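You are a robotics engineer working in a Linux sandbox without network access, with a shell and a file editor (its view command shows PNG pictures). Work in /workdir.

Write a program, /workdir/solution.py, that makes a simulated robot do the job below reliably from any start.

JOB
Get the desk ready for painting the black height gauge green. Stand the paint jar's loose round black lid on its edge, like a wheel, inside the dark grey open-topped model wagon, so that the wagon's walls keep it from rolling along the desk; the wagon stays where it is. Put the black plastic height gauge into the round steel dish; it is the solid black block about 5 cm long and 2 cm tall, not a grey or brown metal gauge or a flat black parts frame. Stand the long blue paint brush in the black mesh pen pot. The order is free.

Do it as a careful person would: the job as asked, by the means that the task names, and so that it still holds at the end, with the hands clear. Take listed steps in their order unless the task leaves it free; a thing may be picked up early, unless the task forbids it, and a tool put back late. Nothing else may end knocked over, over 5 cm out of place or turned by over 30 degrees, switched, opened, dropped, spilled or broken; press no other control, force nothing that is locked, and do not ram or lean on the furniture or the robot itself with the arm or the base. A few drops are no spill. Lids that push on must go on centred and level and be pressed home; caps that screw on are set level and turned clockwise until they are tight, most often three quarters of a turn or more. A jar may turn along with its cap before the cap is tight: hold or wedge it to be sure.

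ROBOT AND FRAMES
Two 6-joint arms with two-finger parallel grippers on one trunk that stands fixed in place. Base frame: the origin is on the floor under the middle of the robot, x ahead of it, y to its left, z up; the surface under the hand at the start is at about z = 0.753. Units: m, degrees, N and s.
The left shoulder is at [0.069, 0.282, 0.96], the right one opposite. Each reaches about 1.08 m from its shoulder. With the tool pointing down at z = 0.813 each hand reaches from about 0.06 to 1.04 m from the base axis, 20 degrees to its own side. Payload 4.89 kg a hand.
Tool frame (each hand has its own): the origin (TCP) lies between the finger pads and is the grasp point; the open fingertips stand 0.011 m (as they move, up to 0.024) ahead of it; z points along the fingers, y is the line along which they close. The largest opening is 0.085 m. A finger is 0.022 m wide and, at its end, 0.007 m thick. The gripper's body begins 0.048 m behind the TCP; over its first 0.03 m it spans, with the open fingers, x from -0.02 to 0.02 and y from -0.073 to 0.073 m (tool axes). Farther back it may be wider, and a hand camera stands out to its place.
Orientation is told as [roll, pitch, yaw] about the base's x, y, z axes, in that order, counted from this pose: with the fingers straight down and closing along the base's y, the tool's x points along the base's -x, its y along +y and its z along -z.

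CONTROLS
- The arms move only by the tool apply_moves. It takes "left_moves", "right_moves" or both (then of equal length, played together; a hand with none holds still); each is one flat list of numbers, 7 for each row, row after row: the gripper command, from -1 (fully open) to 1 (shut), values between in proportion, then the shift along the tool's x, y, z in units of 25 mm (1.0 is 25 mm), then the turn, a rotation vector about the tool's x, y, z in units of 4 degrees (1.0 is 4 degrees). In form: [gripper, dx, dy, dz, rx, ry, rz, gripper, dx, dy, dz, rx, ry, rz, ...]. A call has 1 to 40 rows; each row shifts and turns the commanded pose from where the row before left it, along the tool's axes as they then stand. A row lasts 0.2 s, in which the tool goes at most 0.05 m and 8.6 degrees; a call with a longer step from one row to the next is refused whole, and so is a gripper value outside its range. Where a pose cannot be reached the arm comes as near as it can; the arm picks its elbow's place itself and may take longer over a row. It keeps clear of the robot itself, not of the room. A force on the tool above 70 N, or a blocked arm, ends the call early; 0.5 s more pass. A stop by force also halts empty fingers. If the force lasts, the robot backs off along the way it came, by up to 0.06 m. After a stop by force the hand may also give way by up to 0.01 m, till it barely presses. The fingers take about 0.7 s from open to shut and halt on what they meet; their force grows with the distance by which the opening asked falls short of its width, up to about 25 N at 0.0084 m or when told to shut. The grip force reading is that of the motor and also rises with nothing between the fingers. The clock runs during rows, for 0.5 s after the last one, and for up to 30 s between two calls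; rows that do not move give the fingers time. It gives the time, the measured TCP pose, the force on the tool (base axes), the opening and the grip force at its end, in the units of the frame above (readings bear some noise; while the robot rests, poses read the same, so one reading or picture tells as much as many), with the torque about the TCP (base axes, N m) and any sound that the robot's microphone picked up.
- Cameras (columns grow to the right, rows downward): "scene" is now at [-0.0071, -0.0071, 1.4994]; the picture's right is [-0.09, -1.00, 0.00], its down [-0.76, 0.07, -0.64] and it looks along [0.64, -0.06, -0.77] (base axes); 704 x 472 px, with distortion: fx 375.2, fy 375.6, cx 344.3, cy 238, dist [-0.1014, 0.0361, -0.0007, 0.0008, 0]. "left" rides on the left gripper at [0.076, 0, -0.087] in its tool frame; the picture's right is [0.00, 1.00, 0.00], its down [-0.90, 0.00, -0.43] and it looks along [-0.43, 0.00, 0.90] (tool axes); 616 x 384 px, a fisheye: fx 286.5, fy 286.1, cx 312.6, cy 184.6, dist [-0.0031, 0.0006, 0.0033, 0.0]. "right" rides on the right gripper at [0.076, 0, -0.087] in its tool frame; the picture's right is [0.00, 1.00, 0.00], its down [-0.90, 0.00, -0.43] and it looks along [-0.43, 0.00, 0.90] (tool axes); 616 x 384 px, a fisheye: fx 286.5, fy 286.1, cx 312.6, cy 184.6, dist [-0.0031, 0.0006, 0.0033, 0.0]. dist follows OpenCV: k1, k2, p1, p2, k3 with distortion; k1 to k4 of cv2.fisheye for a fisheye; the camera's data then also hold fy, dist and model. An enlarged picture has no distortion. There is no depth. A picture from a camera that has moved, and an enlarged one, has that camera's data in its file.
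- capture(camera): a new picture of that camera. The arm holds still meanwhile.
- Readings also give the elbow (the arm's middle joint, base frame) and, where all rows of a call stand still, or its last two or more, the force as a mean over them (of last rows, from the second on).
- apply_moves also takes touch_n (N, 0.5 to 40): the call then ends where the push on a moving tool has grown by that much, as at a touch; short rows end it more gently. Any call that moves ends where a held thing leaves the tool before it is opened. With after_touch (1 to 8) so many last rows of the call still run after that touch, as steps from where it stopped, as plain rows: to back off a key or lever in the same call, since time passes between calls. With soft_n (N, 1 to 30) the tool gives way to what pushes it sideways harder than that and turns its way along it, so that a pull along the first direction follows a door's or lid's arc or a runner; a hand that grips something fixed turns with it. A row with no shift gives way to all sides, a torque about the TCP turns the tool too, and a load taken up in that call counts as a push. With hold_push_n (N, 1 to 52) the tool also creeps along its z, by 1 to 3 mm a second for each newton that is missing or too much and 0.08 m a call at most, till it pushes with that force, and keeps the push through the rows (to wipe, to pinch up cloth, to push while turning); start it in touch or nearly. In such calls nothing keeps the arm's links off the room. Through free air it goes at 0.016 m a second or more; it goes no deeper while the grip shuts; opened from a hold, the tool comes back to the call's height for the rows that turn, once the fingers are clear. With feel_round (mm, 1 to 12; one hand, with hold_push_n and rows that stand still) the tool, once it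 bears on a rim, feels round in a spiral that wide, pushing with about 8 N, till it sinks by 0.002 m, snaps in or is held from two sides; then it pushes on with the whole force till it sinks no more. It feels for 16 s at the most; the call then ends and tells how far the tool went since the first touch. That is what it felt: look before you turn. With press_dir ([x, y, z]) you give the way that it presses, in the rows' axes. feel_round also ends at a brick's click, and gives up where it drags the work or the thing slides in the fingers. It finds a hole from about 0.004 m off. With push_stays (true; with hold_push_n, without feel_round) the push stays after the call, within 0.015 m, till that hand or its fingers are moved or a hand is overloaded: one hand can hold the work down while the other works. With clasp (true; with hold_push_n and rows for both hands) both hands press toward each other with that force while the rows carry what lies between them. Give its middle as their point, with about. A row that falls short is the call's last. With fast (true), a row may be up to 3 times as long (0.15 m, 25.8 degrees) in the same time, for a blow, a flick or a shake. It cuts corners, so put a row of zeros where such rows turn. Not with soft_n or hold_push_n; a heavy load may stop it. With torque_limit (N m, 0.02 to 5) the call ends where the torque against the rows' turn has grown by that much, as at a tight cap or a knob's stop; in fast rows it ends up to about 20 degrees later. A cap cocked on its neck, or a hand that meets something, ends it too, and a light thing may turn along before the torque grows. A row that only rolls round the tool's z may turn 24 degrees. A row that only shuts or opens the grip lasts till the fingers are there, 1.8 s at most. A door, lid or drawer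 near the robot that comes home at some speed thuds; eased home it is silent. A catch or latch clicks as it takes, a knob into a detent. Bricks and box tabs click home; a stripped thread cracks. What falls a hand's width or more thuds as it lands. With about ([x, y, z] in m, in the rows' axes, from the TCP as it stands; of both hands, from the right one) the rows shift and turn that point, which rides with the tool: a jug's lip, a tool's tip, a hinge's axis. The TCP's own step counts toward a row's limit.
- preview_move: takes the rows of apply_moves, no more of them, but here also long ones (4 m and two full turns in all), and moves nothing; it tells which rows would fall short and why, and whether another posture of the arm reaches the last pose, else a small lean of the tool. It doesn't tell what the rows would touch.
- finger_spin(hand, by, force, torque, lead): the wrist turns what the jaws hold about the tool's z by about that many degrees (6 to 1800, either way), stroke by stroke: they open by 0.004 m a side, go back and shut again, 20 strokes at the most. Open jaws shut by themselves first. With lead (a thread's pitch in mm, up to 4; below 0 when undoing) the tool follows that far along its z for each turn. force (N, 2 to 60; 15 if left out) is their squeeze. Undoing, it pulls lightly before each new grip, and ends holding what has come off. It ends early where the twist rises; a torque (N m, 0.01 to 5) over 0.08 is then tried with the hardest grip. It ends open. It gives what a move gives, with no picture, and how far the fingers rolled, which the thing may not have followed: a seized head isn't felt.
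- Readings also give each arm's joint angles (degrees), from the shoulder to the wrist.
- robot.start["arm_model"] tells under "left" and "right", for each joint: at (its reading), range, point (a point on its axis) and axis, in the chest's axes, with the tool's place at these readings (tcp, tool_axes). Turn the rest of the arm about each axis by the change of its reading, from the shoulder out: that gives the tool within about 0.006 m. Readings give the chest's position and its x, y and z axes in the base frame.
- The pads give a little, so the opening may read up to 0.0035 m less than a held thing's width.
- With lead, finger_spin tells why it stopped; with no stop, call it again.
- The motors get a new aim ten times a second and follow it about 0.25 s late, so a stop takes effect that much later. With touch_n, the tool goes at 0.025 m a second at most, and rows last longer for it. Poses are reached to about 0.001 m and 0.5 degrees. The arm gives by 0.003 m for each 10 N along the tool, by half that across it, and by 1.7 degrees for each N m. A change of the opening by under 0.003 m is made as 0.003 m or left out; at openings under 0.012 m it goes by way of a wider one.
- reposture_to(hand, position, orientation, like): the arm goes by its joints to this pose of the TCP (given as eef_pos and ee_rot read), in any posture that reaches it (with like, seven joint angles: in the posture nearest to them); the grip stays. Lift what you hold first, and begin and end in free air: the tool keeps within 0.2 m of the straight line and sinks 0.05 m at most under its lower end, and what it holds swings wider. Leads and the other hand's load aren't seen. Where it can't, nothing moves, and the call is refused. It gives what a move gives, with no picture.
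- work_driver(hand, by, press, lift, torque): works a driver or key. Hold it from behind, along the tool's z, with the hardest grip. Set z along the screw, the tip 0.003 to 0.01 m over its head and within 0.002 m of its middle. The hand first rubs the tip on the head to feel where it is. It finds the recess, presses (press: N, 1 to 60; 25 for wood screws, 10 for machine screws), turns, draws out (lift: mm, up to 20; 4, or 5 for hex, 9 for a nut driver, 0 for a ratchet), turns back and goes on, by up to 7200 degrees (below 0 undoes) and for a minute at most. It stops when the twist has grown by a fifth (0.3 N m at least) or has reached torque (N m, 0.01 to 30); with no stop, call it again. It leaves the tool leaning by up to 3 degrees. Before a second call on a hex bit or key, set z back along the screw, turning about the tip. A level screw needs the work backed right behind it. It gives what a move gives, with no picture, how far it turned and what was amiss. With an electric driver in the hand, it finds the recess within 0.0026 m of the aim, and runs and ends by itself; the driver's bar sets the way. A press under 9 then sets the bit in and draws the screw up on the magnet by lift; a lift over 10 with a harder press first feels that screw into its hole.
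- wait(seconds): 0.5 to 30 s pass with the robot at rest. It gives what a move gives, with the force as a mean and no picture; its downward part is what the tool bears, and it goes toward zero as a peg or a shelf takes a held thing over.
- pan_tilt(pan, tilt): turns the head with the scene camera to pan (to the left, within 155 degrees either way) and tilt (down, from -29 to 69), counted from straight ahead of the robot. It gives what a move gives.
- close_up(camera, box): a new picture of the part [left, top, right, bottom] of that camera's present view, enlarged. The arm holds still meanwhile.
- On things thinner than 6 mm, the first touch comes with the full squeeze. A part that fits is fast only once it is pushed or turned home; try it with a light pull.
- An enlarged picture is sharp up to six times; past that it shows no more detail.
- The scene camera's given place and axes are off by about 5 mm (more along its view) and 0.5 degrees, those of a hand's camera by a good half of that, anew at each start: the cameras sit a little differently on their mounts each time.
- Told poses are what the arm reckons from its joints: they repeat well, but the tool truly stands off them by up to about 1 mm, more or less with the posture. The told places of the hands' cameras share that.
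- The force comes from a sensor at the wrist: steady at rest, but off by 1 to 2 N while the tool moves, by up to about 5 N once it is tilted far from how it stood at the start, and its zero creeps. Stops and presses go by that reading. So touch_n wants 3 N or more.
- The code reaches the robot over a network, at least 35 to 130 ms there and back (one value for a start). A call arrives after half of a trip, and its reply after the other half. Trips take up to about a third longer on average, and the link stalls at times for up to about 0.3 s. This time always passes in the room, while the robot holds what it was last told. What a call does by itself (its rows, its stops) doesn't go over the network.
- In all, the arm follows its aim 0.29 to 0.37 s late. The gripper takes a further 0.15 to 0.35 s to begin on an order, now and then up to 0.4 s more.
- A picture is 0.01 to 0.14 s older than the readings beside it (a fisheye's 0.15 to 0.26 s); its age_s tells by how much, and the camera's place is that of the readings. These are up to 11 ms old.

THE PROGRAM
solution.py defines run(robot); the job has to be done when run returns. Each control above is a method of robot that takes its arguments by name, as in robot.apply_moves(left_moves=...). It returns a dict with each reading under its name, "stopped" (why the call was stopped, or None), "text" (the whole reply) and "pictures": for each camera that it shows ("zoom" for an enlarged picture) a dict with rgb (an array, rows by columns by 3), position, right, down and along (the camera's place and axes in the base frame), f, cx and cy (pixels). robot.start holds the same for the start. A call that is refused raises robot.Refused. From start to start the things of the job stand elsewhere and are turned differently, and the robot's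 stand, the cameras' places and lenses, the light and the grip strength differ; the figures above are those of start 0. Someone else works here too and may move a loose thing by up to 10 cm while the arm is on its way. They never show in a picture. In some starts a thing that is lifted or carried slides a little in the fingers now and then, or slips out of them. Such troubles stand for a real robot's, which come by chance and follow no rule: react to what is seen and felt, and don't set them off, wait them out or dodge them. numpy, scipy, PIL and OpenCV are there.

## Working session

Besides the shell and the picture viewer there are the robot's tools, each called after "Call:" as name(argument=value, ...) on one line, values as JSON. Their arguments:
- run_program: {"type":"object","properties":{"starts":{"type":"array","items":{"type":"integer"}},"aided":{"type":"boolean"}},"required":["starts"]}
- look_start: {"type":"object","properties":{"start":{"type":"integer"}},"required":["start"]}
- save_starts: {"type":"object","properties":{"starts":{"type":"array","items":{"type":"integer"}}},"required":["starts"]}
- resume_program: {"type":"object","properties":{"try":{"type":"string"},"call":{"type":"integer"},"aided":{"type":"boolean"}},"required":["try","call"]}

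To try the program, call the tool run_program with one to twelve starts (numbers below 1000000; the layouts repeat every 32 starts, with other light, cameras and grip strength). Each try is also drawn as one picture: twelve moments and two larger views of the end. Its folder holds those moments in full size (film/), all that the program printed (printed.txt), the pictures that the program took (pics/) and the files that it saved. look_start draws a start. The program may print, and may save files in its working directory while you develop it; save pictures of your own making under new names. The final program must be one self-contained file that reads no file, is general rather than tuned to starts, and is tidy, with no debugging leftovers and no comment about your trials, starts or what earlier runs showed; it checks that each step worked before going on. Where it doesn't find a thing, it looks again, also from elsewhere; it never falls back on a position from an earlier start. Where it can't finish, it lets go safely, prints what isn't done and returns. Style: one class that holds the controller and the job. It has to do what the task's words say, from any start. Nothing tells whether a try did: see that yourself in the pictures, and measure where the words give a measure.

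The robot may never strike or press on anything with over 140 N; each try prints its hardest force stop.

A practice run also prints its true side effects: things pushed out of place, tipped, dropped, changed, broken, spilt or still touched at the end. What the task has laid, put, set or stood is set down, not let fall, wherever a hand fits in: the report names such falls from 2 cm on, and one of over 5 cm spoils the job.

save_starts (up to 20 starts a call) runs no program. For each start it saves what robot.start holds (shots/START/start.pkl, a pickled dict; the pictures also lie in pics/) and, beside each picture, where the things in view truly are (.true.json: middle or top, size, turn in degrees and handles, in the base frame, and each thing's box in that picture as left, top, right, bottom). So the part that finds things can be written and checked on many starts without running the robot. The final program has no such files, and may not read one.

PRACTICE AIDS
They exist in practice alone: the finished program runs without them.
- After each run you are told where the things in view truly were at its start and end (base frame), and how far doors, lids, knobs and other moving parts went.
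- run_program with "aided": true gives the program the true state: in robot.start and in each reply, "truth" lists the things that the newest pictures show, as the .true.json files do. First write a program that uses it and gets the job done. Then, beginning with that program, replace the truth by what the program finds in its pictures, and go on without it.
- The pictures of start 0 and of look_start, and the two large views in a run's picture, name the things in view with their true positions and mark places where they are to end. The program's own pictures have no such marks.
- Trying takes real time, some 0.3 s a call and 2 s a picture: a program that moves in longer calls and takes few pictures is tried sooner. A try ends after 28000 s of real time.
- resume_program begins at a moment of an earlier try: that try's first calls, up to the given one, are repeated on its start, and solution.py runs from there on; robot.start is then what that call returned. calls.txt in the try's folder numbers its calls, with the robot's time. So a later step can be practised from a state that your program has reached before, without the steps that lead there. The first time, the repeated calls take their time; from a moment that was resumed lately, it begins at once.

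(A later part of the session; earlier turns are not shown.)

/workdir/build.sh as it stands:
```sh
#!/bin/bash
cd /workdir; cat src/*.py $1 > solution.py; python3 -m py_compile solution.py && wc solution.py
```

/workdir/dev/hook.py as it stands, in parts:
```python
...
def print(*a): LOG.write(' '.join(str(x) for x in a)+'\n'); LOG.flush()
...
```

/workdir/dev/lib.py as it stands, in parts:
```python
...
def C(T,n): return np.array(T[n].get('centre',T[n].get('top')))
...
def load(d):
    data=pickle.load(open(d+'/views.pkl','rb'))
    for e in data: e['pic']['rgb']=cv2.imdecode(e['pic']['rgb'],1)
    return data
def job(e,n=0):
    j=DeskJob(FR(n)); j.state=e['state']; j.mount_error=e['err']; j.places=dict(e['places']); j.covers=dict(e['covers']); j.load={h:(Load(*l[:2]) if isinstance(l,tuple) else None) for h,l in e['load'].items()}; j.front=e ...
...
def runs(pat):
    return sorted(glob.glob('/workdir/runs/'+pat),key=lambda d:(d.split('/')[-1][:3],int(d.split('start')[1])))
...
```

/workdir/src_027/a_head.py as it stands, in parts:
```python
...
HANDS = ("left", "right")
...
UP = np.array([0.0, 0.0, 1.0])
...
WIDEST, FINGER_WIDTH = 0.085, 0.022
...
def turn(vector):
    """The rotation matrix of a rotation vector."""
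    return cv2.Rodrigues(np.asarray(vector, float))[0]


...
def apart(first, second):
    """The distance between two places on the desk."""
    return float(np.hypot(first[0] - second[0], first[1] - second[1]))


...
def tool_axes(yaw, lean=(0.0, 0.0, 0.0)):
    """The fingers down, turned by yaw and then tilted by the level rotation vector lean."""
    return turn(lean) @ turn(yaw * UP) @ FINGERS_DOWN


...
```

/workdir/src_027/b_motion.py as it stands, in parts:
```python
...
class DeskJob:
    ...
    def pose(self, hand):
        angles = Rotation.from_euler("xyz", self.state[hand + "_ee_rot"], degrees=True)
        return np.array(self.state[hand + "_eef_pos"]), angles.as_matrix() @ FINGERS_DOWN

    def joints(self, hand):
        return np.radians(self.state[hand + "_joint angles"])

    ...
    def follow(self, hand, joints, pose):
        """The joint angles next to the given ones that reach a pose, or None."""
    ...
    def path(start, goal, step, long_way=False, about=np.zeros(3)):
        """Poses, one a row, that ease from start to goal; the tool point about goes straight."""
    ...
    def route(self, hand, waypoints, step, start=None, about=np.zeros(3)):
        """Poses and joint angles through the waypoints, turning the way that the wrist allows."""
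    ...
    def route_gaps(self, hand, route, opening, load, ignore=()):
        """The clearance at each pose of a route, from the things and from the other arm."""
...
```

```bash
cd /workdir; sed -n 85,125p runs/027_start214/calls.txt | cut -c1-200; cat dev/t_s.py; ls runs/027_start214/pics/*.png | tail -32 | xargs -n1 basename | tr '\n' ' '
```

```text
85 105.0 s close_up
86 105.7 s close_up
87 106.0 s close_up
88 106.5 s close_up
89 107.0 s close_up
90 109.0 s apply_moves
91 109.1 s preview_move
92 112.8 s apply_moves
93 112.8 s close_up
94 113.2 s preview_move
95 117.0 s apply_moves
96 118.1 s close_up
97 118.5 s close_up
98 118.8 s close_up
99 119.2 s close_up
100 119.6 s close_up
101 120.3 s close_up
102 120.6 s close_up
103 121.1 s close_up
104 121.5 s close_up
105 123.2 s apply_moves
106 123.2 s preview_move
107 127.2 s apply_moves
108 127.2 s close_up
109 127.8 s close_up
110 128.2 s close_up
111 128.6 s close_up
112 128.9 s preview_move
113 130.2 s apply_moves
114 135.5 s apply_moves
115 136.8 s apply_moves
116 138.3 s apply_moves
117 140.4 s apply_moves
118 140.7 s preview_move
119 144.2 s apply_moves
120 144.2 s close_up
121 144.6 s preview_move
122 146.3 s apply_moves
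123 149.1 s apply_moves
124 153.1 s apply_moves
125 154.4 s apply_moves
from lib import *
d='/workdir/runs/'+sys.argv[1]; lo,hi=map(int,sys.argv[2:4]); data=load(d)
es=[e for e in data if lo<=e['call']<=hi and (len(sys.argv)<5 or re.search(sys.argv[4],e['cam']+' '+'>'.join(e['stack'])))]
for e in es: print(e['call'],e['cam'],'>'.join(e['stack'][-4:]))
mont([label(e['pic']['rgb'],'%d %s'%(e['call'],e['cam'])) for e in es[:9]],3,'s.png')
110_zoom.png 114_zoom.png 115_zoom.png 116_zoom.png 117_zoom.png 118_zoom.png 119_zoom.png 120_zoom.png 121_zoom.png 122_zoom.png 127_zoom.png 128_zoom.png 129_zoom.png 130_zoom.png 141_zoom.png 152_zoom.png 153_zoom.png 154_zoom.png 155_zoom.png 156_zoom.png 157_zoom.png 162_zoom.png 163_zoom.png 164_zoom.png 166_zoom.png 183_zoom.png 184_zoom.png 193_zoom.png 194_zoom.png 199_zoom.png 202_zoom.png 203_zoom.png 
```

```bash
cd /workdir; head -60 runs/027_start218/calls.txt | cut -c1-160; ls runs/027_start218/film
```

```text
1 0.1 s preview_move
2 2.8 s apply_moves
3 2.9 s preview_move
4 5.2 s apply_moves
5 6.4 s pan_tilt
6 7.4 s wait
7 7.5 s capture
8 7.5 s close_up
9 8.2 s close_up
10 8.6 s close_up
11 8.9 s close_up
12 9.2 s close_up
13 9.3 s preview_move
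14 13.8 s apply_moves
15 13.9 s close_up
16 15.7 s wait
17 15.7 s preview_move
18 20.3 s apply_moves
19 20.3 s close_up
20 20.9 s close_up
21 21.3 s close_up
22 21.7 s close_up
23 22.0 s close_up
24 22.1 s preview_move
25 26.6 s apply_moves
26 26.7 s close_up
27 28.5 s wait
28 28.5 s preview_move
29 33.0 s apply_moves
30 33.1 s close_up
31 33.7 s close_up
32 34.1 s close_up
33 34.5 s close_up
34 34.8 s close_up
35 34.9 s preview_move
36 39.4 s apply_moves
37 39.5 s close_up
38 41.3 s wait
39 41.3 s preview_move
40 45.9 s apply_moves
41 45.9 s close_up
42 46.5 s close_up
43 46.9 s close_up
44 47.4 s close_up
45 47.7 s close_up
46 47.8 s preview_move
47 52.3 s apply_moves
48 52.4 s close_up
49 54.1 s wait
50 54.2 s preview_move
51 58.7 s apply_moves
52 58.8 s close_up
53 59.3 s close_up
54 59.7 s close_up
55 60.0 s close_up
56 60.3 s close_up
57 60.3 s preview_move
58 64.9 s apply_moves
59 64.9 s close_up
60 66.7 s wait
00_0s.png
01_33s.png
02_72s.png
03_109s.png
04_159s.png
05_227s.png
06_325s.png
07_465s.png
08_647s.png
09_757s.png
10_886s.png
11_1015s.png
```

```bash
cd /workdir; python3 -c "
import cv2,numpy as np
ims=[cv2.imread('runs/027_start214/pics/%03d_zoom.png'%i) for i in (105,110,202,203)]
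print([i.shape for i in ims])
ims=[cv2.resize(i,(int(i.shape[1]*420/i.shape[0]),420)) for i in ims]
w=max(ims[0].shape[1]+ims[1].shape[1],ims[2].shape[1]+ims[3].shape[1])
rows=[np.hstack(ims[:2]),np.hstack(ims[2:])]
rows=[np.pad(r,((0,0),(0,w-r.shape[1]),(0,0))) for r in rows]
cv2.imwrite('view/a.png',np.vstack(rows))
"; ls runs/027_start214/pics/*.png | tail -5; cat dev/lib.py | head -60; ls dev
```

```text
[(474, 704, 3), (616, 616, 3), (474, 704, 3), (474, 704, 3)]
runs/027_start214/pics/193_zoom.png
runs/027_start214/pics/194_zoom.png
runs/027_start214/pics/199_zoom.png
runs/027_start214/pics/202_zoom.png
runs/027_start214/pics/203_zoom.png
import glob,pickle,os,sys,time,re
import numpy as np, cv2
np.set_printoptions(precision=4,suppress=True,linewidth=200)
src=''.join(open(f).read() for f in sorted(glob.glob('/workdir/src/*.py')))
exec(compile(src,'sol','exec'),globals())
class FR:
    def __init__(s,n): s.start=pickle.load(open(f'/workdir/shots/{n%32}/start.pkl','rb'))
def sets(only=None):
    for d in sorted(glob.glob('/workdir/runs/00[45]_start*'),key=lambda d:int(d.split('start')[1])):
        n=int(d.split('start')[1])
        if only and n not in only: continue
        T,data=pickle.load(open(d+'/data.pkl','rb'))
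        j=DeskJob(FR(n))
        if os.path.exists(d+'/cal.pkl'): j.mount_error=pickle.load(open(d+'/cal.pkl','rb'))
        yield n,d,j,T,data
def C(T,n): return np.array(T[n].get('centre',T[n].get('top')))
def mont(ims,cols,out):
    h=max(i.shape[0] for i in ims); w=max(i.shape[1] for i in ims)
    ims=[np.clip(i,0,255).astype(np.uint8) for i in ims]
    ims=[np.dstack([i]*3) if i.ndim==2 else i for i in ims]
    ims=[np.pad(i,((0,h-i.shape[0]+2),(0,w-i.shape[1]+2),(0,0))) for i in ims]
    while len(ims)%cols: ims.append(np.zeros_like(ims[0]))
    cv2.imwrite('/workdir/view/'+out,np.vstack([np.hstack(ims[k:k+cols]) for k in range(0,len(ims),cols)])[...,::-1])
NAMES={'lid':'green paint lid','gauge':'black height gauge','wagon':'open wagon floor','pot':'pen pot','dish':'dish','jar':'green paint jar','brush':'art brush'}
def mkview(j,cam,p,pose,opening,spot):
    v=j.placed(p,j.mount_error[cam])
    v['maps']=j.features(v,spot)
    return j.masked(v,np.array([[0,0,-5,.01]]) if cam=='scene' else np.vstack(j.hand_balls(pose,opening)))
def load(d):
    data=pickle.load(open(d+'/views.pkl','rb'))
    for e in data: e['pic']['rgb']=cv2.imdecode(e['pic']['rgb'],1)
    return data
def job(e,n=0):
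    j=DeskJob(FR(n)); j.state=e['state']; j.mount_error=e['err']; j.places=dict(e['places']); j.covers=dict(e['covers']); j.load={h:(Load(*l[:2]) if isinstance(l,tuple) else None) for h,l in e['load'].items()}; j.front=e.get('front',0.3); return j
def eview(e):
    j=job(e); v=j.placed(e['pic'],e['err'][e['cam']]); v['maps']=j.features(v,e['pts'].mean(0)); return j,j.masked(v,np.vstack([j.whole_arm(h,loaded=False) for h in HANDS]))
def runs(pat):
    return sorted(glob.glob('/workdir/runs/'+pat),key=lambda d:(d.split('/')[-1][:3],int(d.split('start')[1])))
def label(im,t,h=330):
    im=cv2.resize(im,(int(im.shape[1]*h/im.shape[0]),h),interpolation=cv2.INTER_AREA); cv2.putText(im,t,(3,14),0,.5,(255,255,0)); return im
b2.sh
br.sh
brushviews.pkl
collect.py
dres.pkl
dviews.pkl
ed.py
gres.pkl
gres2.pkl
gviews.pkl
gviews2.pkl
hook.py
lg.sh
lib.py
lidchecks.pkl
lidviews.pkl
lint.py
mk_d.py
mk_g.py
mk_g2.py
mk_lc.py
mk_lid.py
mk_wh.py
mont.py
sd.pkl
show.py
summ.py
t_az.py
t_b.py
t_c.py
t_c2.py
t_cal.py
t_cal2.py
t_cal3.py
t_d1.py
t_d2.py
t_d3.py
t_d4.py
t_d5.py
t_edge.py
t_find.py
t_flip.py
t_flip2.py
t_g.py
t_g2.py
t_g3.py
t_g4.py
t_gs.py
t_gv.py
t_h.py
t_hb.py
t_j.py
t_l.py
t_l2.py
t_l3.py
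t_l4.py
t_l5.py
t_l6.py
t_l7.py
t_l8.py
t_l9.py
t_lid.py
t_lv.py
t_n1.py
t_n2.py
t_n3.py
t_n4.py
t_n5.py
t_n6.py
t_n7.py
t_p.py
t_pb.py
t_pv.py
t_s.py
t_s2.py
t_s3.py
t_s4.py
t_s5.py
t_s6.py
t_sl.py
t_v.py
t_v2.py
t_v3.py
t_v4.py
t_v5.py
t_w.py
t_wh.py
t_wh2.py
t_wheel.py
wh.pkl
x_close.py
x_drop.py
x_misc.py
x_park.py
x_prev.py
x_worst.py
```

View /workdir/view/a.png

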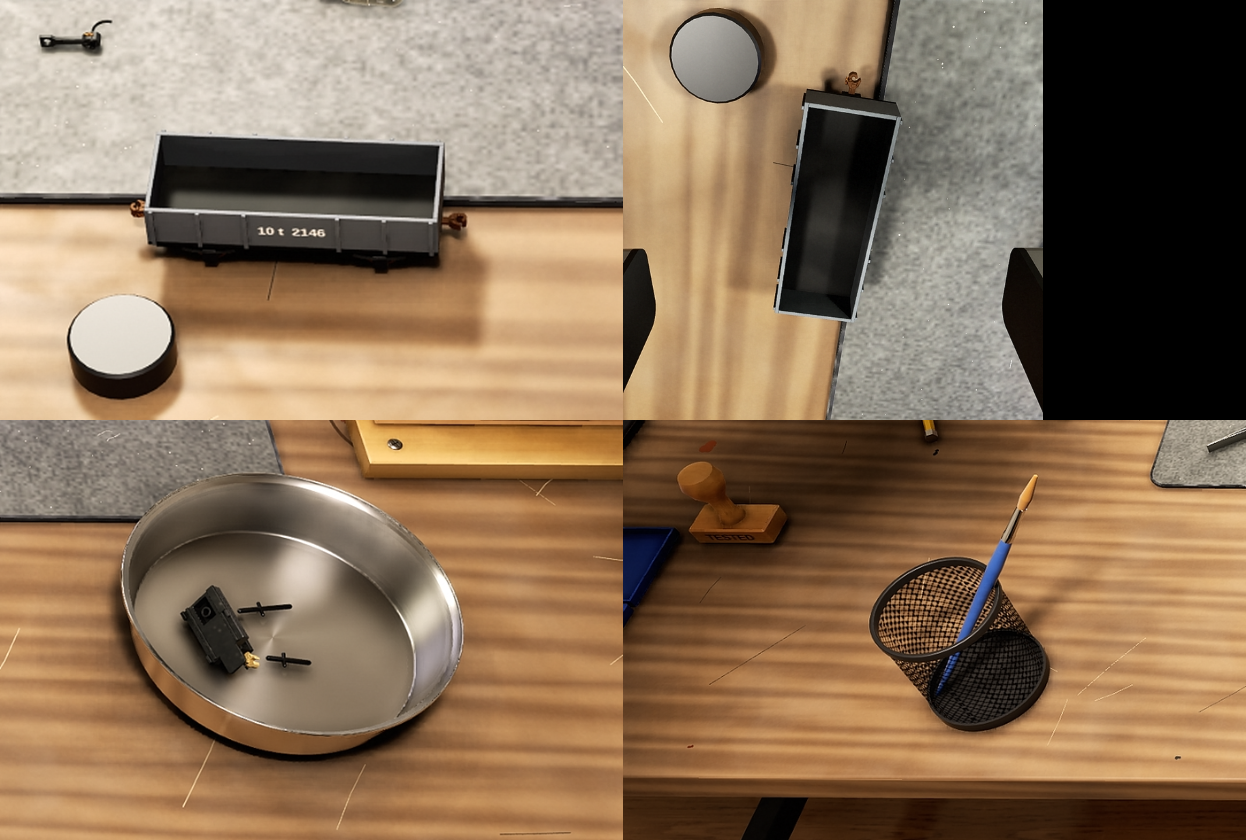

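```bash
cd /workdir; ./build.sh dev/hook.py
```

```text
 1582 10147 87981 solution.py
```

Call:
run_program(starts=[214,218,213], aided=true)

```text
start 214: the program ran to its end; ended at 207 s after 155 calls; force stops 0; side effects: none; picture: runs/028_start214/film.png
truly, at the start (base frame, m): green paint lid middle [0.382, 0.05, 0.755], turned -90.0 degrees; open wagon floor top [0.622, 0.073, 0.765], turned -92.0 degrees; black height gauge middle [0.709, -0.185, 0.763], turned -127.0 degrees; dish top [0.556, -0.318, 0.764], turned 62.0 degrees; art brush middle [0.44, 0.218, 0.755], turned -20.0 degrees; pen pot middle [0.447, 0.446, 0.799], turned 53.0 degrees; steel parts dish middle [0.556, -0.318, 0.771], turned 62.0 degrees; green paint jar middle [0.491, 0.009, 0.77], turned 29.0 degrees; desk lamp head middle [0.966, 0.229, 1.17], turned to -0.0 degrees (shut -25.0, open 50.0); tweezers middle [0.703, 0.284, 0.757], turned -58.0 degrees; open wagon middle [0.622, 0.073, 0.767], turned -92.0 degrees; tweezers leg middle [0.705, 0.289, 0.757], turned to -0.0 degrees (shut 0.0, open 5.0); model shunter middle [0.71, -0.485, 0.794], turned -90.0 degrees
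truly, at the end (base frame, m): green paint lid middle [0.622, 0.075, 0.781], turned 89.0 degrees; open wagon floor top [0.622, 0.073, 0.765], turned -92.0 degrees; black height gauge middle [0.564, -0.346, 0.774], turned -165.0 degrees; dish top [0.556, -0.318, 0.764], turned 62.0 degrees; art brush middle [0.459, 0.419, 0.847], turned -67.0 degrees; pen pot middle [0.447, 0.446, 0.799], turned 54.0 degrees
truly, parts that move: desk lamp head turns from -25 (shut) to 50 (open) degrees: -0 at the start, -0 to -0 on the way, -0 at the end; tweezers leg turns from 0 (shut) to 5 (open) degrees: -0 at the start, -0 to -0 on the way, -0 at the end; keyboard second ctrl key slides from 0 (shut) to 4 (open) mm: -0 at the start, -0 to -0 on the way, -0 at the end; keyboard menu key slides from 0 (shut) to 4 (open) mm: -0 at the start, -0 to -0 on the way, -0 at the end; keyboard back arrow key slides from 0 (shut) to 4 (open) mm: -0 at the start, -0 to -0 on the way, -0 at the end; keyboard down arrow key slides from 0 (shut) to 4 (open) mm: -0 at the start, -0 to -0 on the way, -0 at the end; keyboard fn key slides from 0 (shut) to 4 (open) mm: -0 at the start, -0 to -0 on the way, -0 at the end; keyboard forward arrow key slides from 0 (shut) to 4 (open) mm: -0 at the start, -0 to -0 on the way, -0 at the end

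start 218: the program ran to its end; ended at 898 s after 689 calls; force stops 0; side effects: pen pot was pushed out of place; paint brush is still touched; picture: runs/028_start218/film.png
truly, at the start (base frame, m): green paint lid middle [0.432, -0.05, 0.755], turned -90.0 degrees; open wagon floor top [0.612, 0.167, 0.765], turned 169.0 degrees; black height gauge middle [0.826, -0.245, 0.763], turned -46.0 degrees; dish top [0.519, -0.25, 0.764], turned 134.0 degrees; art brush middle [0.436, 0.35, 0.755], turned 80.0 degrees; pen pot middle [0.47, 0.131, 0.799], turned -11.0 degrees; open wagon middle [0.612, 0.167, 0.767], turned 169.0 degrees; tweezers middle [0.753, 0.184, 0.757], turned -58.0 degrees; tweezers leg middle [0.755, 0.189, 0.757], turned to -0.0 degrees (shut 0.0, open 5.0); sprue offcut middle [0.522, -0.236, 0.765], turned 169.0 degrees; sprue offcut middle [0.517, -0.266, 0.765], turned 154.0 degrees; steel parts dish middle [0.519, -0.25, 0.771], turned 134.0 degrees; green paint jar middle [0.534, -0.089, 0.77], turned -85.0 degrees; cross screwdriver middle [0.87, 0.36, 0.765], turned -4.0 degrees; scratched height gauge middle [0.795, -0.031, 0.759], turned 180.0 degrees; desk lamp head middle [1.016, 0.129, 1.17], turned to -0.0 degrees (shut -25.0, open 50.0)
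truly, at the end (base frame, m): green paint lid middle [0.628, 0.17, 0.781], turned 170.0 degrees; open wagon floor top [0.614, 0.167, 0.765], turned 169.0 degrees; black height gauge middle [0.489, -0.243, 0.774], turned -105.0 degrees; dish top [0.519, -0.25, 0.764], turned 134.0 degrees; art brush middle [0.62, 0.038, 0.766], turned -89.0 degrees; pen pot middle [0.525, 0.209, 0.799], turned -25.0 degrees; open wagon middle [0.614, 0.167, 0.767], turned 169.0 degrees; green paint jar middle [0.534, -0.089, 0.77], turned -85.0 degrees; scratched height gauge middle [0.795, -0.031, 0.759], turned 180.0 degrees; tweezers leg middle [0.755, 0.189, 0.757], turned to -0.0 degrees (shut 0.0, open 5.0); tweezers middle [0.753, 0.184, 0.757], turned -58.0 degrees; studded height gauge middle [0.816, -0.066, 0.759], turned -82.0 degrees; grey height gauge middle [0.836, -0.024, 0.76], turned -53.0 degrees; brown height gauge middle [0.87, -0.021, 0.761], turned 0.0 degrees; blister pack middle [0.893, 0.068, 0.756], turned -96.0 degrees; sprue offcut middle [0.527, -0.237, 0.765], turned 169.0 degrees
truly, parts that move: tweezers leg turns from 0 (shut) to 5 (open) degrees: -0 at the start, -0 to -0 on the way, -0 at the end; desk lamp head turns from -25 (shut) to 50 (open) degrees: -0 at the start, -0 to -0 on the way, -0 at the end; keyboard second ctrl key slides from 0 (shut) to 4 (open) mm: -0 at the start, -0 to -0 on the way, -0 at the end; keyboard menu key slides from 0 (shut) to 4 (open) mm: -0 at the start, -0 to -0 on the way, -0 at the end; keyboard back arrow key slides from 0 (shut) to 4 (open) mm: -0 at the start, -0 to -0 on the way, -0 at the end; keyboard fn key slides from 0 (shut) to 4 (open) mm: -0 at the start, -0 to -0 on the way, -0 at the end;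 keyboard down arrow key slides from 0 (shut) to 4 (open) mm: -0 at the start, -0 to -0 on the way, -0 at the end; keyboard second shift key slides from 0 (shut) to 4 (open) mm: -0 at the start, -0 to -0 on the way, -0 at the end

start 213: the program ran to its end; ended at 227 s after 165 calls; force stops 0; side effects: none; picture: runs/028_start213/film.png
truly, at the start (base frame, m): green paint lid middle [0.382, 0.0, 0.755], turned -90.0 degrees; open wagon floor top [0.547, -0.023, 0.765], turned 62.0 degrees; black height gauge middle [0.739, -0.132, 0.763], turned -82.0 degrees; dish top [0.532, -0.279, 0.764], turned -7.0 degrees; art brush middle [0.439, 0.069, 0.755], turned 15.0 degrees; pen pot middle [0.492, 0.288, 0.799], turned -80.0 degrees; tweezers middle [0.703, 0.234, 0.757], turned -58.0 degrees; tweezers leg middle [0.705, 0.239, 0.757], turned to -0.0 degrees (shut 0.0, open 5.0); sprue offcut middle [0.524, -0.266, 0.765], turned 13.0 degrees; sprue offcut middle [0.538, -0.292, 0.765], turned 28.0 degrees; desk lamp head middle [0.966, 0.179, 1.17], turned to -0.0 degrees (shut -25.0, open 50.0); steel parts dish middle [0.532, -0.279, 0.771], turned -7.0 degrees; cross screwdriver middle [0.82, 0.41, 0.765], turned -4.0 degrees; green paint jar middle [0.456, -0.127, 0.77], turned -102.0 degrees; pencil middle [0.86, 0.375, 0.754], turned 1.0 degrees; small screwdriver middle [0.74, 0.555, 0.754], turned 28.0 degrees
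truly, at the end (base frame, m): green paint lid middle [0.547, -0.022, 0.781], turned -122.0 degrees; open wagon floor top [0.547, -0.023, 0.765], turned 62.0 degrees; black height gauge middle [0.563, -0.263, 0.774], turned -60.0 degrees; dish top [0.532, -0.279, 0.764], turned -7.0 degrees; art brush middle [0.498, 0.258, 0.847], turned -85.0 degrees; pen pot middle [0.492, 0.288, 0.799], turned -80.0 degrees
truly, parts that move: tweezers leg turns from 0 (shut) to 5 (open) degrees: -0 at the start, -0 to -0 on the way, -0 at the end; desk lamp head turns from -25 (shut) to 50 (open) degrees: -0 at the start, -0 to -0 on the way, -0 at the end; keyboard fn key slides from 0 (shut) to 4 (open) mm: -0 at the start, -0 to -0 on the way, -0 at the end; keyboard menu key slides from 0 (shut) to 4 (open) mm: -0 at the start, -0 to -0 on the way, -0 at the end; keyboard second alt key slides from 0 (shut) to 4 (open) mm: -0 at the start, -0 to -0 on the way, -0 at the end; keyboard second ctrl key slides from 0 (shut) to 4 (open) mm: -0 at the start, -0 to -0 on the way, -0 at the end; keyboard forward arrow key slides from 0 (shut) to 4 (open) mm: -0 at the start, -0 to -0 on the way, -0 at the end
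```

```bash
cd /workdir; cut -c1-200 runs/028_start218/log.txt | head -150
```

```text
[10 8s] see scene pot 0.92 (0.487 0.146 0) err +17.0 +14.6 +0 WRONG
Setback: the left hand has no clear way.
[21 20s] see scene pot 0.92 (0.487 0.146 0) err +17.2 +14.6 +0 WRONG
Setback: the left hand has no clear way.
[32 33s] see scene pot 0.92 (0.487 0.146 0) err +17.1 +14.7 +0 WRONG
Setback: the left hand has no clear way.
[43 45s] see scene pot 0.93 (0.487 0.146 0) err +17.1 +14.7 +0 WRONG
Setback: the left hand has no clear way.
[54 58s] see scene pot 0.93 (0.487 0.146 0) err +17.2 +14.6 +0 WRONG
Setback: the left hand has no clear way.
[65 70s] see scene pot 0.92 (0.487 0.146 0) err +17.2 +14.6 +0 WRONG
Setback: the left hand has no clear way.
[75 83s] see scene wagon None 
[78 83s] see scene wagon None 
[80 83s] see scene dish 1.01 (0.538 -0.240 0) err +18.9 +9.7 +0 WRONG
[81 83s] see scene jar 0.82 (0.551 -0.076 0) err +17.0 +12.6 +0 WRONG
[82 83s] see scene jar 0.82 (0.551 -0.078 0) err +17.0 +11.0 +0 WRONG
[83 83s] see scene lid 0.98 (0.449 -0.038 0) err +17.0 +12.4 +0 WRONG
[84 83s] see scene brush None 
[85 83s] see scene brush 0.89 (0.450 0.365 80) err +14.5 +14.6 +0 WRONG
[87 83s] see scene gauge None 
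[89 83s] see scene gauge 0.96 (0.848 -0.235 136) err +22.3 +9.6 +2 WRONG
[90 83s] see scene wagon 0.73 (0.637 0.182 170) err +25.3 +15.4 +1 WRONG
[91 83s] see scene wagon 0.73 (0.646 0.181 170) err +33.6 +14.0 +1 WRONG
[95 98s] see right lid 0.98 (0.431 -0.053 0) err -0.7 -3.5 +0
[96 98s] see scene wagon None 
[97 98s] see scene pot 0.90 (0.489 0.146 0) err +18.6 +14.6 +0 WRONG
[98 98s] see scene dish 0.96 (0.535 -0.240 0) err +15.7 +9.6 +0 WRONG
[99 98s] see scene jar None 
[102 102s] see right lid 0.98 (0.431 -0.054 0) err -0.6 -3.9 +0
[103 102s] see scene pot 0.94 (0.488 0.146 0) err +18.2 +14.6 +0 WRONG
[104 102s] see scene dish None 
[105 102s] see scene jar None 
[108 109s] feel right short 4.3 [ 0.4313 -0.0543  0.7699]
[110 112s] shut right 0.032
[120 128s] feel left short 0.2 [0.58   0.1386 0.8439]
[121 130s] shut left 0.0109
[123 134s] released right
[128 141s] see left wagon 0.60 (0.614 0.172 159) err +1.7 +4.8 -10
[131 143s] see left wagon 0.97 (0.612 0.169 170) err +0.1 +2.4 +1
[135 152s] feel left short 2.9 [0.6127 0.1687 0.8023]
   ~ slid 136 put_in>release>grip wheel [ 1.  0. 21.] -> [-13.   2.  22.] op 0.0238
[137 156s] released left
[140 160s] check lid 1 False [0.626, 0.168, 0.781] 90
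[146 170s] see left wagon None 
[146 170s] see left wagon 0.94 (0.614 0.170 169) err +1.1 +2.5 -0
[146 170s] check lid 2 True [0.626, 0.168, 0.781] 90
[150 170s] see scene jar 0.82 (0.551 -0.076 0) err +17.0 +12.6 +0 WRONG
[152 170s] see scene jar 0.82 (0.551 -0.078 0) err +17.0 +11.0 +0 WRONG
[154 170s] see scene brush 0.88 (0.452 0.370 81) err +16.2 +19.6 +1 WRONG
[156 170s] see scene gauge 0.96 (0.848 -0.235 136) err +22.1 +9.8 +2 WRONG
[161 181s] see right gauge 0.91 (0.824 -0.242 134) err -1.7 +2.6 -0
[164 183s] see right gauge 0.92 (0.823 -0.243 135) err -2.8 +1.9 +1
[165 183s] see scene dish 0.98 (0.538 -0.241 0) err +18.9 +8.8 +0 WRONG
[168 191s] feel right short 4.3 [ 0.8237 -0.2431  0.7751]
[170 194s] shut right 0.0195
[174 201s] see right dish 1.08 (0.519 -0.248 0) err -0.2 +2.2 +0
[177 202s] see right dish 1.06 (0.519 -0.248 0) err -0.2 +2.4 +0
[181 211s] feel right short 6.9 [ 0.49   -0.2394  0.7877]
[183 215s] released right
[186 220s] see scene gauge 0.85 (0.506 -0.228 88) err +16.6 +15.4 +13 WRONG
[186 220s] check gauge 1 True [0.489, -0.243, 0.774] 0
[189 220s] see scene jar 0.82 (0.551 -0.076 0) err +17.0 +12.6 +0 WRONG
[191 220s] see scene jar 0.82 (0.551 -0.078 0) err +17.0 +11.0 +0 WRONG
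[193 220s] see scene brush 0.89 (0.451 0.365 81) err +14.7 +15.1 +1 WRONG
   ~ truth 196 pick>line_up>travel art brush [0.436, 0.35, 0.755] -> [0.499, 0.297, 0.755] 67.0 18
[197 229s] see left brush None 
Setback: the brush is not where the head saw it.
[199 234s] released left
[204 238s] see scene jar 0.82 (0.551 -0.076 0) err +17.0 +12.6 +0 WRONG
[206 238s] see scene jar 0.82 (0.551 -0.078 0) err +17.0 +11.0 +0 WRONG
[208 238s] see scene brush 0.93 (0.514 0.313 67) err +15.5 +15.8 -0 WRONG
[215 251s] check brush 2 False [0.499, 0.297, 0.755] 18
[219 254s] SLOPE 0 [0.499 0.3   1.156] [0.499, 0.297, 0.755] 67.0
[223 268s] see left brush 0.89 (0.502 0.300 66) err +3.4 +3.2 -1
[224 268s] see scene wagon None 
[225 268s] see scene pot 0.91 (0.488 0.145 0) err +18.4 +14.4 +0 WRONG
[228 275s] feel left short 4.6 [0.5111 0.321  0.7733]
[230 278s] shut left 0.0089
[230 278s] clear? [0.511 0.321 0.774] 0.0178
[230 278s] CLEAR [0.511 0.321 0.774]
[241 296s] held [-0.122  0.     0.01 ] [ 1.    0.   -0.03]
[242 296s] see scene pot 0.92 (0.487 0.146 0) err +17.0 +14.6 +0 WRONG
[245 299s] held [-0.12   0.     0.009] [ 1.     0.    -0.015]
[246 299s] see scene pot 0.88 (0.487 0.145 0) err +17.0 +14.2 +0 WRONG
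   ~ slid 248 stow_brush>set_down>move brush [-25.  -1.  19.] -> [-112.   19.   54.] op 0.0
   ! stopped 248 stow_brush>set_down>move stopped in row 5 (left hand): the held thing left the tool; the comman [[0.4839, 0.1241, 0.9694]] t 302.8
Setback: the left hand stopped: stopped in row 5 (left hand): the held thing left the tool; the commanded pose is now the measured one.
[251 308s] released left
[256 313s] see scene jar 0.82 (0.551 -0.076 0) err +17.0 +12.6 +0 WRONG
[258 313s] see scene jar 0.82 (0.551 -0.078 0) err +17.0 +11.0 +0 WRONG
[260 313s] see scene brush 0.68 (0.538 0.144 316) err +76.7 +41.3 +59 WRONG
[261 313s] see scene brush 0.68 (0.536 0.147 138) err +75.1 +43.9 -119 WRONG
[268 327s] check brush 2 False [0.461, 0.103, 0.847] 57
[272 330s] SLOPE -48 [0.458 0.086 4.672] [0.461, 0.103, 0.847] -103.0
   ~ truth 275 pick>line_up>travel art brush [0.461, 0.103, 0.847] -> [0.463, 0.093, 0.847] -99.0 52
   ~ truth 275 pick>line_up>travel pen pot [0.47, 0.131, 0.799] -> [0.469, 0.125, 0.801] -11.0 3
[276 343s] see left brush 0.73 (0.464 0.089 82) err +1.1 -4.5 -179
[277 343s] see scene wagon None 
[278 343s] see scene pot 0.75 (0.490 0.139 0) err +21.4 +14.5 +0 WRONG
[279 343s] see scene jar None 
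   ~ truth 281 pick>line_up>travel art brush [0.463, 0.093, 0.847] -> [0.463, 0.098, 0.846] -100.0 55
[282 350s] see left brush 0.80 (0.460 0.088 257) err -3.3 -10.0 -3
[283 350s] see scene wagon None 
[284 350s] see scene pot None 
[285 350s] see scene jar 0.79 (0.551 -0.078 0) err +17.2 +10.5 +0 WRONG
   ~ truth 287 pick>line_up>travel art brush [0.463, 0.098, 0.846] -> [0.462, 0.093, 0.847] -100.0 52
[288 356s] see left brush 0.62 (0.466 0.115 81) err +4.4 +21.8 -179 WRONG
[289 356s] see scene wagon 0.78 (0.632 0.184 170) err +19.4 +16.5 +1 WRONG
[290 356s] see scene pot 0.71 (0.488 0.138 0) err +19.9 +14.0 +0 WRONG
[291 356s] see scene jar None 
[294 363s] see left brush 0.80 (0.462 0.098 259) err -1.3 +2.3 -2
[295 363s] see scene wagon None 
[296 363s] see scene pot None 
[297 363s] see scene jar 0.82 (0.551 -0.077 0) err +17.2 +12.3 +0 WRONG
   ~ truth 299 pick>line_up>travel art brush [0.463, 0.096, 0.846] -> [0.453, 0.091, 0.847] -147.0 58
   ~ truth 299 pick>line_up>travel pen pot [0.468, 0.125, 0.799] -> [0.48, 0.103, 0.799] -52.0 0
[300 373s] see left brush 0.69 (0.466 0.094 13) err +12.7 +3.3 +160 WRONG
[301 373s] see scene wagon None 
[302 373s] see scene pot 0.73 (0.499 0.117 0) err +18.9 +14.0 +0 WRONG
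[303 373s] see scene jar None 
Setback: the brush does not stay in one place.
[309 383s] see scene jar 0.82 (0.551 -0.077 0) err +17.0 +12.4 +0 WRONG
[311 383s] see scene jar 0.81 (0.551 -0.076 0) err +17.4 +13.2 +0 WRONG
[319 395s] check brush 2 False [0.453, 0.091, 0.847] 58
[322 395s] SWEEP brush
[326 402s] see right brush 0.64 (0.475 0.127 174) err +21.8 +35.8 -39 WRONG
[331 409s] see left brush 0.64 (0.489 0.091 245) err +36.0 -0.2 +32 WRONG
[334 411s] see left brush 0.62 (0.481 0.075 241) err +28.1 -16.5 +28 WRONG
[337 414s] see left brush 0.58 (0.474 0.088 49) err +20.9 -2.7 -164 WRONG
[342 421s] see right brush None 
[347 429s] see left brush None 
[352 436s] see right brush None 
[357 442s] see left brush None 
[362 448s] see right brush None 
[367 455s] see left brush None 
[372 461s] see right brush None 
[375 464s] see right brush None 
[381 471s] SLOPE 56 [0.456 0.094 3.694] [0.453, 0.091, 0.847] -147.0
[385 481s] see left brush 0.91 (0.452 0.094 211) err -1.4 +2.6 -2
[386 481s] see scene wagon None 
[387 481s] see scene pot 0.75 (0.498 0.118 0) err +18.0 +14.7 +0 WRONG
[388 481s] see scene jar 0.79 (0.551 -0.076 0) err +17.3 +12.5 +0 WRONG
[391 483s] see left brush 0.91 (0.452 0.093 211) err -0.7 +2.2 -2
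[392 483s] see scene wagon None 
[393 483s] see scene pot 0.64 (0.498 0.117 0) err +18.0 +14.5 +0 WRONG
[394 483s] see scene jar 0.83 (0.553 -0.076 0) err +19.3 +12.5 +0 WRONG
[397 491s] feel left short 2.9 [0.4583 0.0968 0.8702]
[399 494s] shut left 0.0092
[399 494s] clear? [0.458 0.097 0.871] -0.0050
```

Call:
save_starts(starts=[218,214])

```text
shots/218: start.pkl, pics/000_scene.true.json, pics/000_right.true.json, pics/000_left.true.json
shots/214: start.pkl, pics/000_scene.true.json, pics/000_right.true.json, pics/000_left.true.json
```

```bash
cd /workdir/dev; cat > t_r.py <<'EOF'
from lib import *
data=load('/workdir/runs/028_start218')
e=[e for e in data if e['cam']=='left'][0]
print(e['call'],e['state']['left_eef_pos'],e['state']['left_ee_rot'],e['state']['left_joint angles'],e['pts'].mean(0),e['covers'])
j=job(e,26); j.robot.start=pickle.load(open('/workdir/shots/218/start.pkl','rb'))
spot=e['pts'].mean(0)
for more in (0,0.05):
    goal=(spot+(0.2+more)*UP,tool_axes(0.0))
    r=j.route('left',[goal],0.045)
    print(r is not None)
    if r: print(j.route_gaps('left',r,WIDEST,None), np.degrees(r[1][-1]))
    else:
        q=j.joints('left')
        for p in j.path(j.pose('left'),goal,0.045):
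            q2=j.follow('left',q,p); print(p[0],None if q2 is None else np.degrees(q2))
            if q2 is None: break
            q=q2
EOF
python3 t_r.py
```

```text
15 [0.7795, -0.11, 0.8732] [0.2, 0.2, -68.7] [27.8, 67.2, 0.0, 24.1, 91.3, 90.3, -40.9] [ 0.78  -0.11   0.753] {'pot': array([[0.487 , 0.1456, 0.848 , 0.041 ]])}Traceback (most recent call last):
  File "/workdir/dev/t_r.py", line 5, in <module>
    j=job(e,26); j.robot.start=pickle.load(open('/workdir/shots/218/start.pkl','rb'))
  File "/workdir/dev/lib.py", line 34, in job
    j=DeskJob(FR(n)); j.state=e['state']; j.mount_error=e['err']; j.places=dict(e['places']); j.covers=dict(e['covers']); j.load={h:(Load(*l[:2]) if isinstance(l,tuple) else None) for h,l in e['load'].items()}; j.front=e.get('front',0.3); return j
              ~~^^^
  File "/workdir/dev/lib.py", line 7, in __init__
    def __init__(s,n): s.start=pickle.load(open(f'/workdir/shots/{n%32}/start.pkl','rb'))
                                           ~~~~^^^^^^^^^^^^^^^^^^^^^^^^^^^^^^^^^^^^^^^^^
FileNotFoundError: [Errno 2] No such file or directory: '/workdir/shots/26/start.pkl'
```

```bash
cd /workdir/dev; ls ../shots | tr '\n' ' '; sed -i 's/job(e,26)/job(e,0)/' t_r.py; python3 t_r.py; python3 -c "
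import pickle
s=pickle.load(open('/workdir/shots/218/start.pkl','rb')); print(s['arm_model']['left']['range'], s['left_joint angles'], s['chest position'])"
```

```text
0 1 10 11 12 13 14 15 16 17 18 19 2 214 218 3 4 5 6 7 8 9 15 [0.7795, -0.11, 0.8732] [0.2, 0.2, -68.7] [27.8, 67.2, 0.0, 24.1, 91.3, 90.3, -40.9] [ 0.78  -0.11   0.753] {'pot': array([[0.487 , 0.1456, 0.848 , 0.041 ]])}
False
[ 0.7795 -0.11    0.8772] [ 27.8234  67.165    0.      23.6657  90.809   90.2686 -37.435 ]
[ 0.7796 -0.11    0.8852] [ 27.8139  67.136    0.      22.5579  89.674   90.2394 -30.575 ]
[ 0.7796 -0.11    0.8931] [ 27.8046  67.1837   0.      21.297   88.463   90.2112 -23.7142]
[ 0.7797 -0.11    0.9011] [ 27.7952  67.3009   0.      19.8966  87.182   90.183  -16.8535]
[ 0.7797 -0.11    0.9091] [27.7859 67.5008  0.     18.329  85.8165 90.1548 -9.9928]
[ 0.7798 -0.11    0.9171] [27.7766 67.8048  0.     16.55   84.3438 90.1265 -3.1322]
[ 0.7798 -0.11    0.9251] [27.7672 68.2468  0.     14.4892 82.7274 90.0983  3.7285]
[ 0.7799 -0.11    0.9331] [27.7578 68.8872  0.     12.021  80.9021 90.07   10.5891]
[ 0.7799 -0.11    0.941 ] [27.7483 69.8525  0.      8.8817 78.7313 90.0417 17.4496]
[ 0.78  -0.11   0.949] None
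False
[ 0.7795 -0.11    0.8797] [ 27.8234  67.1458   0.      23.3389  90.4631  90.2685 -37.435 ]
[ 0.7796 -0.11    0.8927] [ 27.8138  67.1268   0.      21.4807  88.588   90.2394 -30.575 ]
[ 0.7796 -0.11    0.9057] [ 27.8045  67.3257   0.      19.1863  86.495   90.2111 -23.7143]
[ 0.7797 -0.11    0.9186] [ 27.7952  67.7636   0.      16.4085  84.1576  90.1829 -16.8536]
[ 0.7797 -0.11    0.9316] [27.7858 68.5587  0.     12.9013 81.4486 90.1546 -9.993 ]
[ 0.7798 -0.11    0.9446] [27.7763 70.0102  0.      8.0427 78.0455 90.1262 -3.1325]
[ 0.7798 -0.11    0.9576] None
[[-170.0, 170.0], [-95.0, 112.0], [0.0, 0.0], [2.0, 164.0], [-66.0, 273.0], [-170.0, 170.0], [-175.0, 175.0]] [7.0, 10.0, 0.0, 91.0, 101.0, 90.0, 7.0] [0.0001, 0.0, 0.96]
```

```bash
cd /workdir/dev; cat ../runs/027_start214/pics/105_zoom.json; echo; grep -E "cal|check lid|wagon" ../runs/028_start214/log.txt; cat mk_lc.py; ls -t t_*.py | head -12; grep -l lidchecks *.py
```

```text
{"position": [-0.0067, 0.0014, 1.4995], "right": [0.0175, -0.9998, 0.0], "down": [-0.7652, -0.0134, -0.6436], "along": [0.6435, 0.0112, -0.7653], "f": 3569.8, "cx": 596.9, "cy": 288.1, "age_s": 0.021}
[33 38s] cal [ 0.72 -0.02  0.75] front 0.372 {'left': [0.5, 0.3, -3.1, -0.7, 3.7, 0.5], 'right': [-2.9, 0.5, -0.4, -1.0, -1.4, 0.1], 'scene': [2.3, 0.2, 2.6, -6.0, 7.3, 4.0]}
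[35 38s] see scene wagon 0.86 (0.621 0.071 88) err -0.6 -1.5 -0
[49 51s] see scene wagon None 
[73 92s] see left wagon 0.94 (0.622 0.072 89) err +0.0 -1.2 +1
[82 108s] check lid 1 True [0.622, 0.075, 0.781] 90
[96 118s] see scene wagon 0.83 (0.622 0.075 87) err +0.0 +1.8 -1
[126 161s] see scene wagon 0.82 (0.622 0.075 88) err +0.0 +2.2 -0
[153 205s] check lid 1 True [0.622, 0.075, 0.781] 90
The lid stands in the wagon, the gauge lies in the dish and the brush stands in the pot.
from lib import *
# all lid checks: lists of views
out=[]
for d in runs('01[0-9]_start*')+runs('02[0-9]_start*'):
    if not os.path.exists(d+'/views.pkl'): continue
    data=load(d); seen=set(); prev=None
    for e in data:
        w=e['places'].get('wagon')
        if not ('sees_lid_stowed' in e['stack'] or 'is_stowed' in e['stack'] and w is not None and apart(e['pts'].mean(0),w)<0.005): continue
        t=e['truth']['green paint lid']
        if e['cam']=='scene': out.append([d.split('/')[-1].replace('start',''),[e]])
        else: out[-1][1].append(e)
res=[];seen=set()
for n,es in sorted(out,key=lambda o:-len(o[1])):
    t=es[0]['truth']['green paint lid']; k=(n,t['tilt']//3,round(t['centre'][0],2))
    if k not in seen: seen.add(k); res.append((n,es))
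pickle.dump(res,open('lidchecks.pkl','wb')); print(len(res))
t_r.py
t_d5.py
t_d4.py
t_d3.py
t_d2.py
t_d1.py
t_n7.py
t_n6.py
t_n5.py
t_n4.py
t_n3.py
t_n2.py
mk_lc.py
t_l.py
t_l2.py
t_l3.py
t_l4.py
t_l5.py
t_l7.py
t_l8.py
t_l9.py
```

```bash
cd /workdir/dev; cat t_l9.py; cat > mk_lc2.py <<'EOF'
from lib import *
import json
out=[]
for d in runs('01[2-9]_start*')+runs('02[0-9]_start*')+runs('03[0-9]_start*'):
    if not os.path.exists(d+'/views.pkl'): continue
    data=pickle.load(open(d+'/views.pkl','rb')); seen=set()
    if not any(np.any(e['err']['scene']) for e in data): continue
    for e in data:
        T=e['truth']
        if 'open wagon floor' not in T or 'green paint lid' not in T or not np.any(e['err']['scene']): continue
        w=C(T,'open wagon floor'); c=e['pts'].mean(0); r=np.linalg.norm(e['pts'][:,:2]-c[:2],axis=1).max()
        if apart(c,w)>0.02 or not 0.055<r<0.11 or any(e['load'].values()): continue
        if e['cam']=='scene' and min(e['state'][h+'_eef_pos'][2] for h in HANDS)<1.1: continue
        t=T['green paint lid']; l=np.array(t['centre']); loc=turn(-np.radians(T['open wagon floor']['yaw'])*UP)@(l-w)
        if abs(loc[0])<0.045 and abs(loc[1])<0.018 and l[2]>0.765: cls='up' if abs(t['tilt']-90)<12 else 'fallen'
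        else: cls='empty'
        k=(e['cam']=='scene',cls,round(l[0],2) if cls!='empty' else 0)
        if k in seen: continue
        seen.add(k); e['cls']=cls; e['run']=d.split('/')[-1].replace('start',''); e['loc']=loc
        e['wagon']=np.array([w[0],w[1],np.radians(T['open wagon floor']['yaw'])])
        out.append(e)
# drop repeats of the same start
res={}
for e in out: res.setdefault((e['run'][4:],e['cam']=='scene',e['cls'],round(e['loc'][0],2) if e['cls']!='empty' else 0),e)
res=list(res.values())
import collections; print(collections.Counter((e['cam']=='scene',e['cls']) for e in res))
pickle.dump(res,open('lc2.pkl','wb'))
EOF
time python3 mk_lc2.py; nproc
```

```text
from lib import *
L=pickle.load(open('lidchecks.pkl','rb')); ims=[]
for n,es in L:
    if n not in('010_13','010_14','010_18','010_6','014_41'): continue
    j,v=eview(es[0]); wagon, alongs = j.places["wagon"], np.linspace(-1, 1, 35) * (WAGON_LENGTH / 2 - LID_RADIUS)
    _, *wagon = j.spot(v, "wagon", wagon, 0.01, lenience=0.15) or (0, *wagon)
    view = reframed(v, at(wagon, 0), turn(wagon[2] * UP))
    for rests in lid_rests():
        middles = (rests[:, :3] + alongs[:, None, None] * heading(0.0)).reshape(-1, 3)
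        axles = np.tile(rests[:, 3:], (len(alongs), 1))
        r,g=j.rims(view, middles, axles, 0.0012),j.wall_gaps(view, middles, axles); k=(r+0.45*g).argmax()
        print(n,'%.2f %.2f'%(r[k],g[k]),np.round(middles[k]*1e3),np.round(axles[k],2))
        im=(255*(v['rgb']/255.)**0.5).astype(np.uint8).copy(); a=axles[k]; l=np.cross(a,UP); l/=np.linalg.norm(l); sp=circle(np.zeros(3),1,28)[:,:2]@np.stack([l,np.cross(a,l)])
        for s in(-1,1):
            for p in project(view,middles[k]+0.016*sp+s*0.0055*a): cv2.circle(im,tuple(p.astype(int)),1,(255,0,0) if s>0 else (0,255,0),-1)
        x,y=project(view,middles[k]).astype(int); ims.append(label(im[max(y-130,0):y+130,max(x-130,0):x+130].copy(),n,300))
mont(ims,5,'s.png')
Counter({(True, 'up'): 67, (True, 'empty'): 62, (False, 'up'): 28, (True, 'fallen'): 23, (False, 'fallen'): 22, (False, 'empty'): 17})
2
real	0m4.859s
user	0m1.989s
sys	0m1.649s
```

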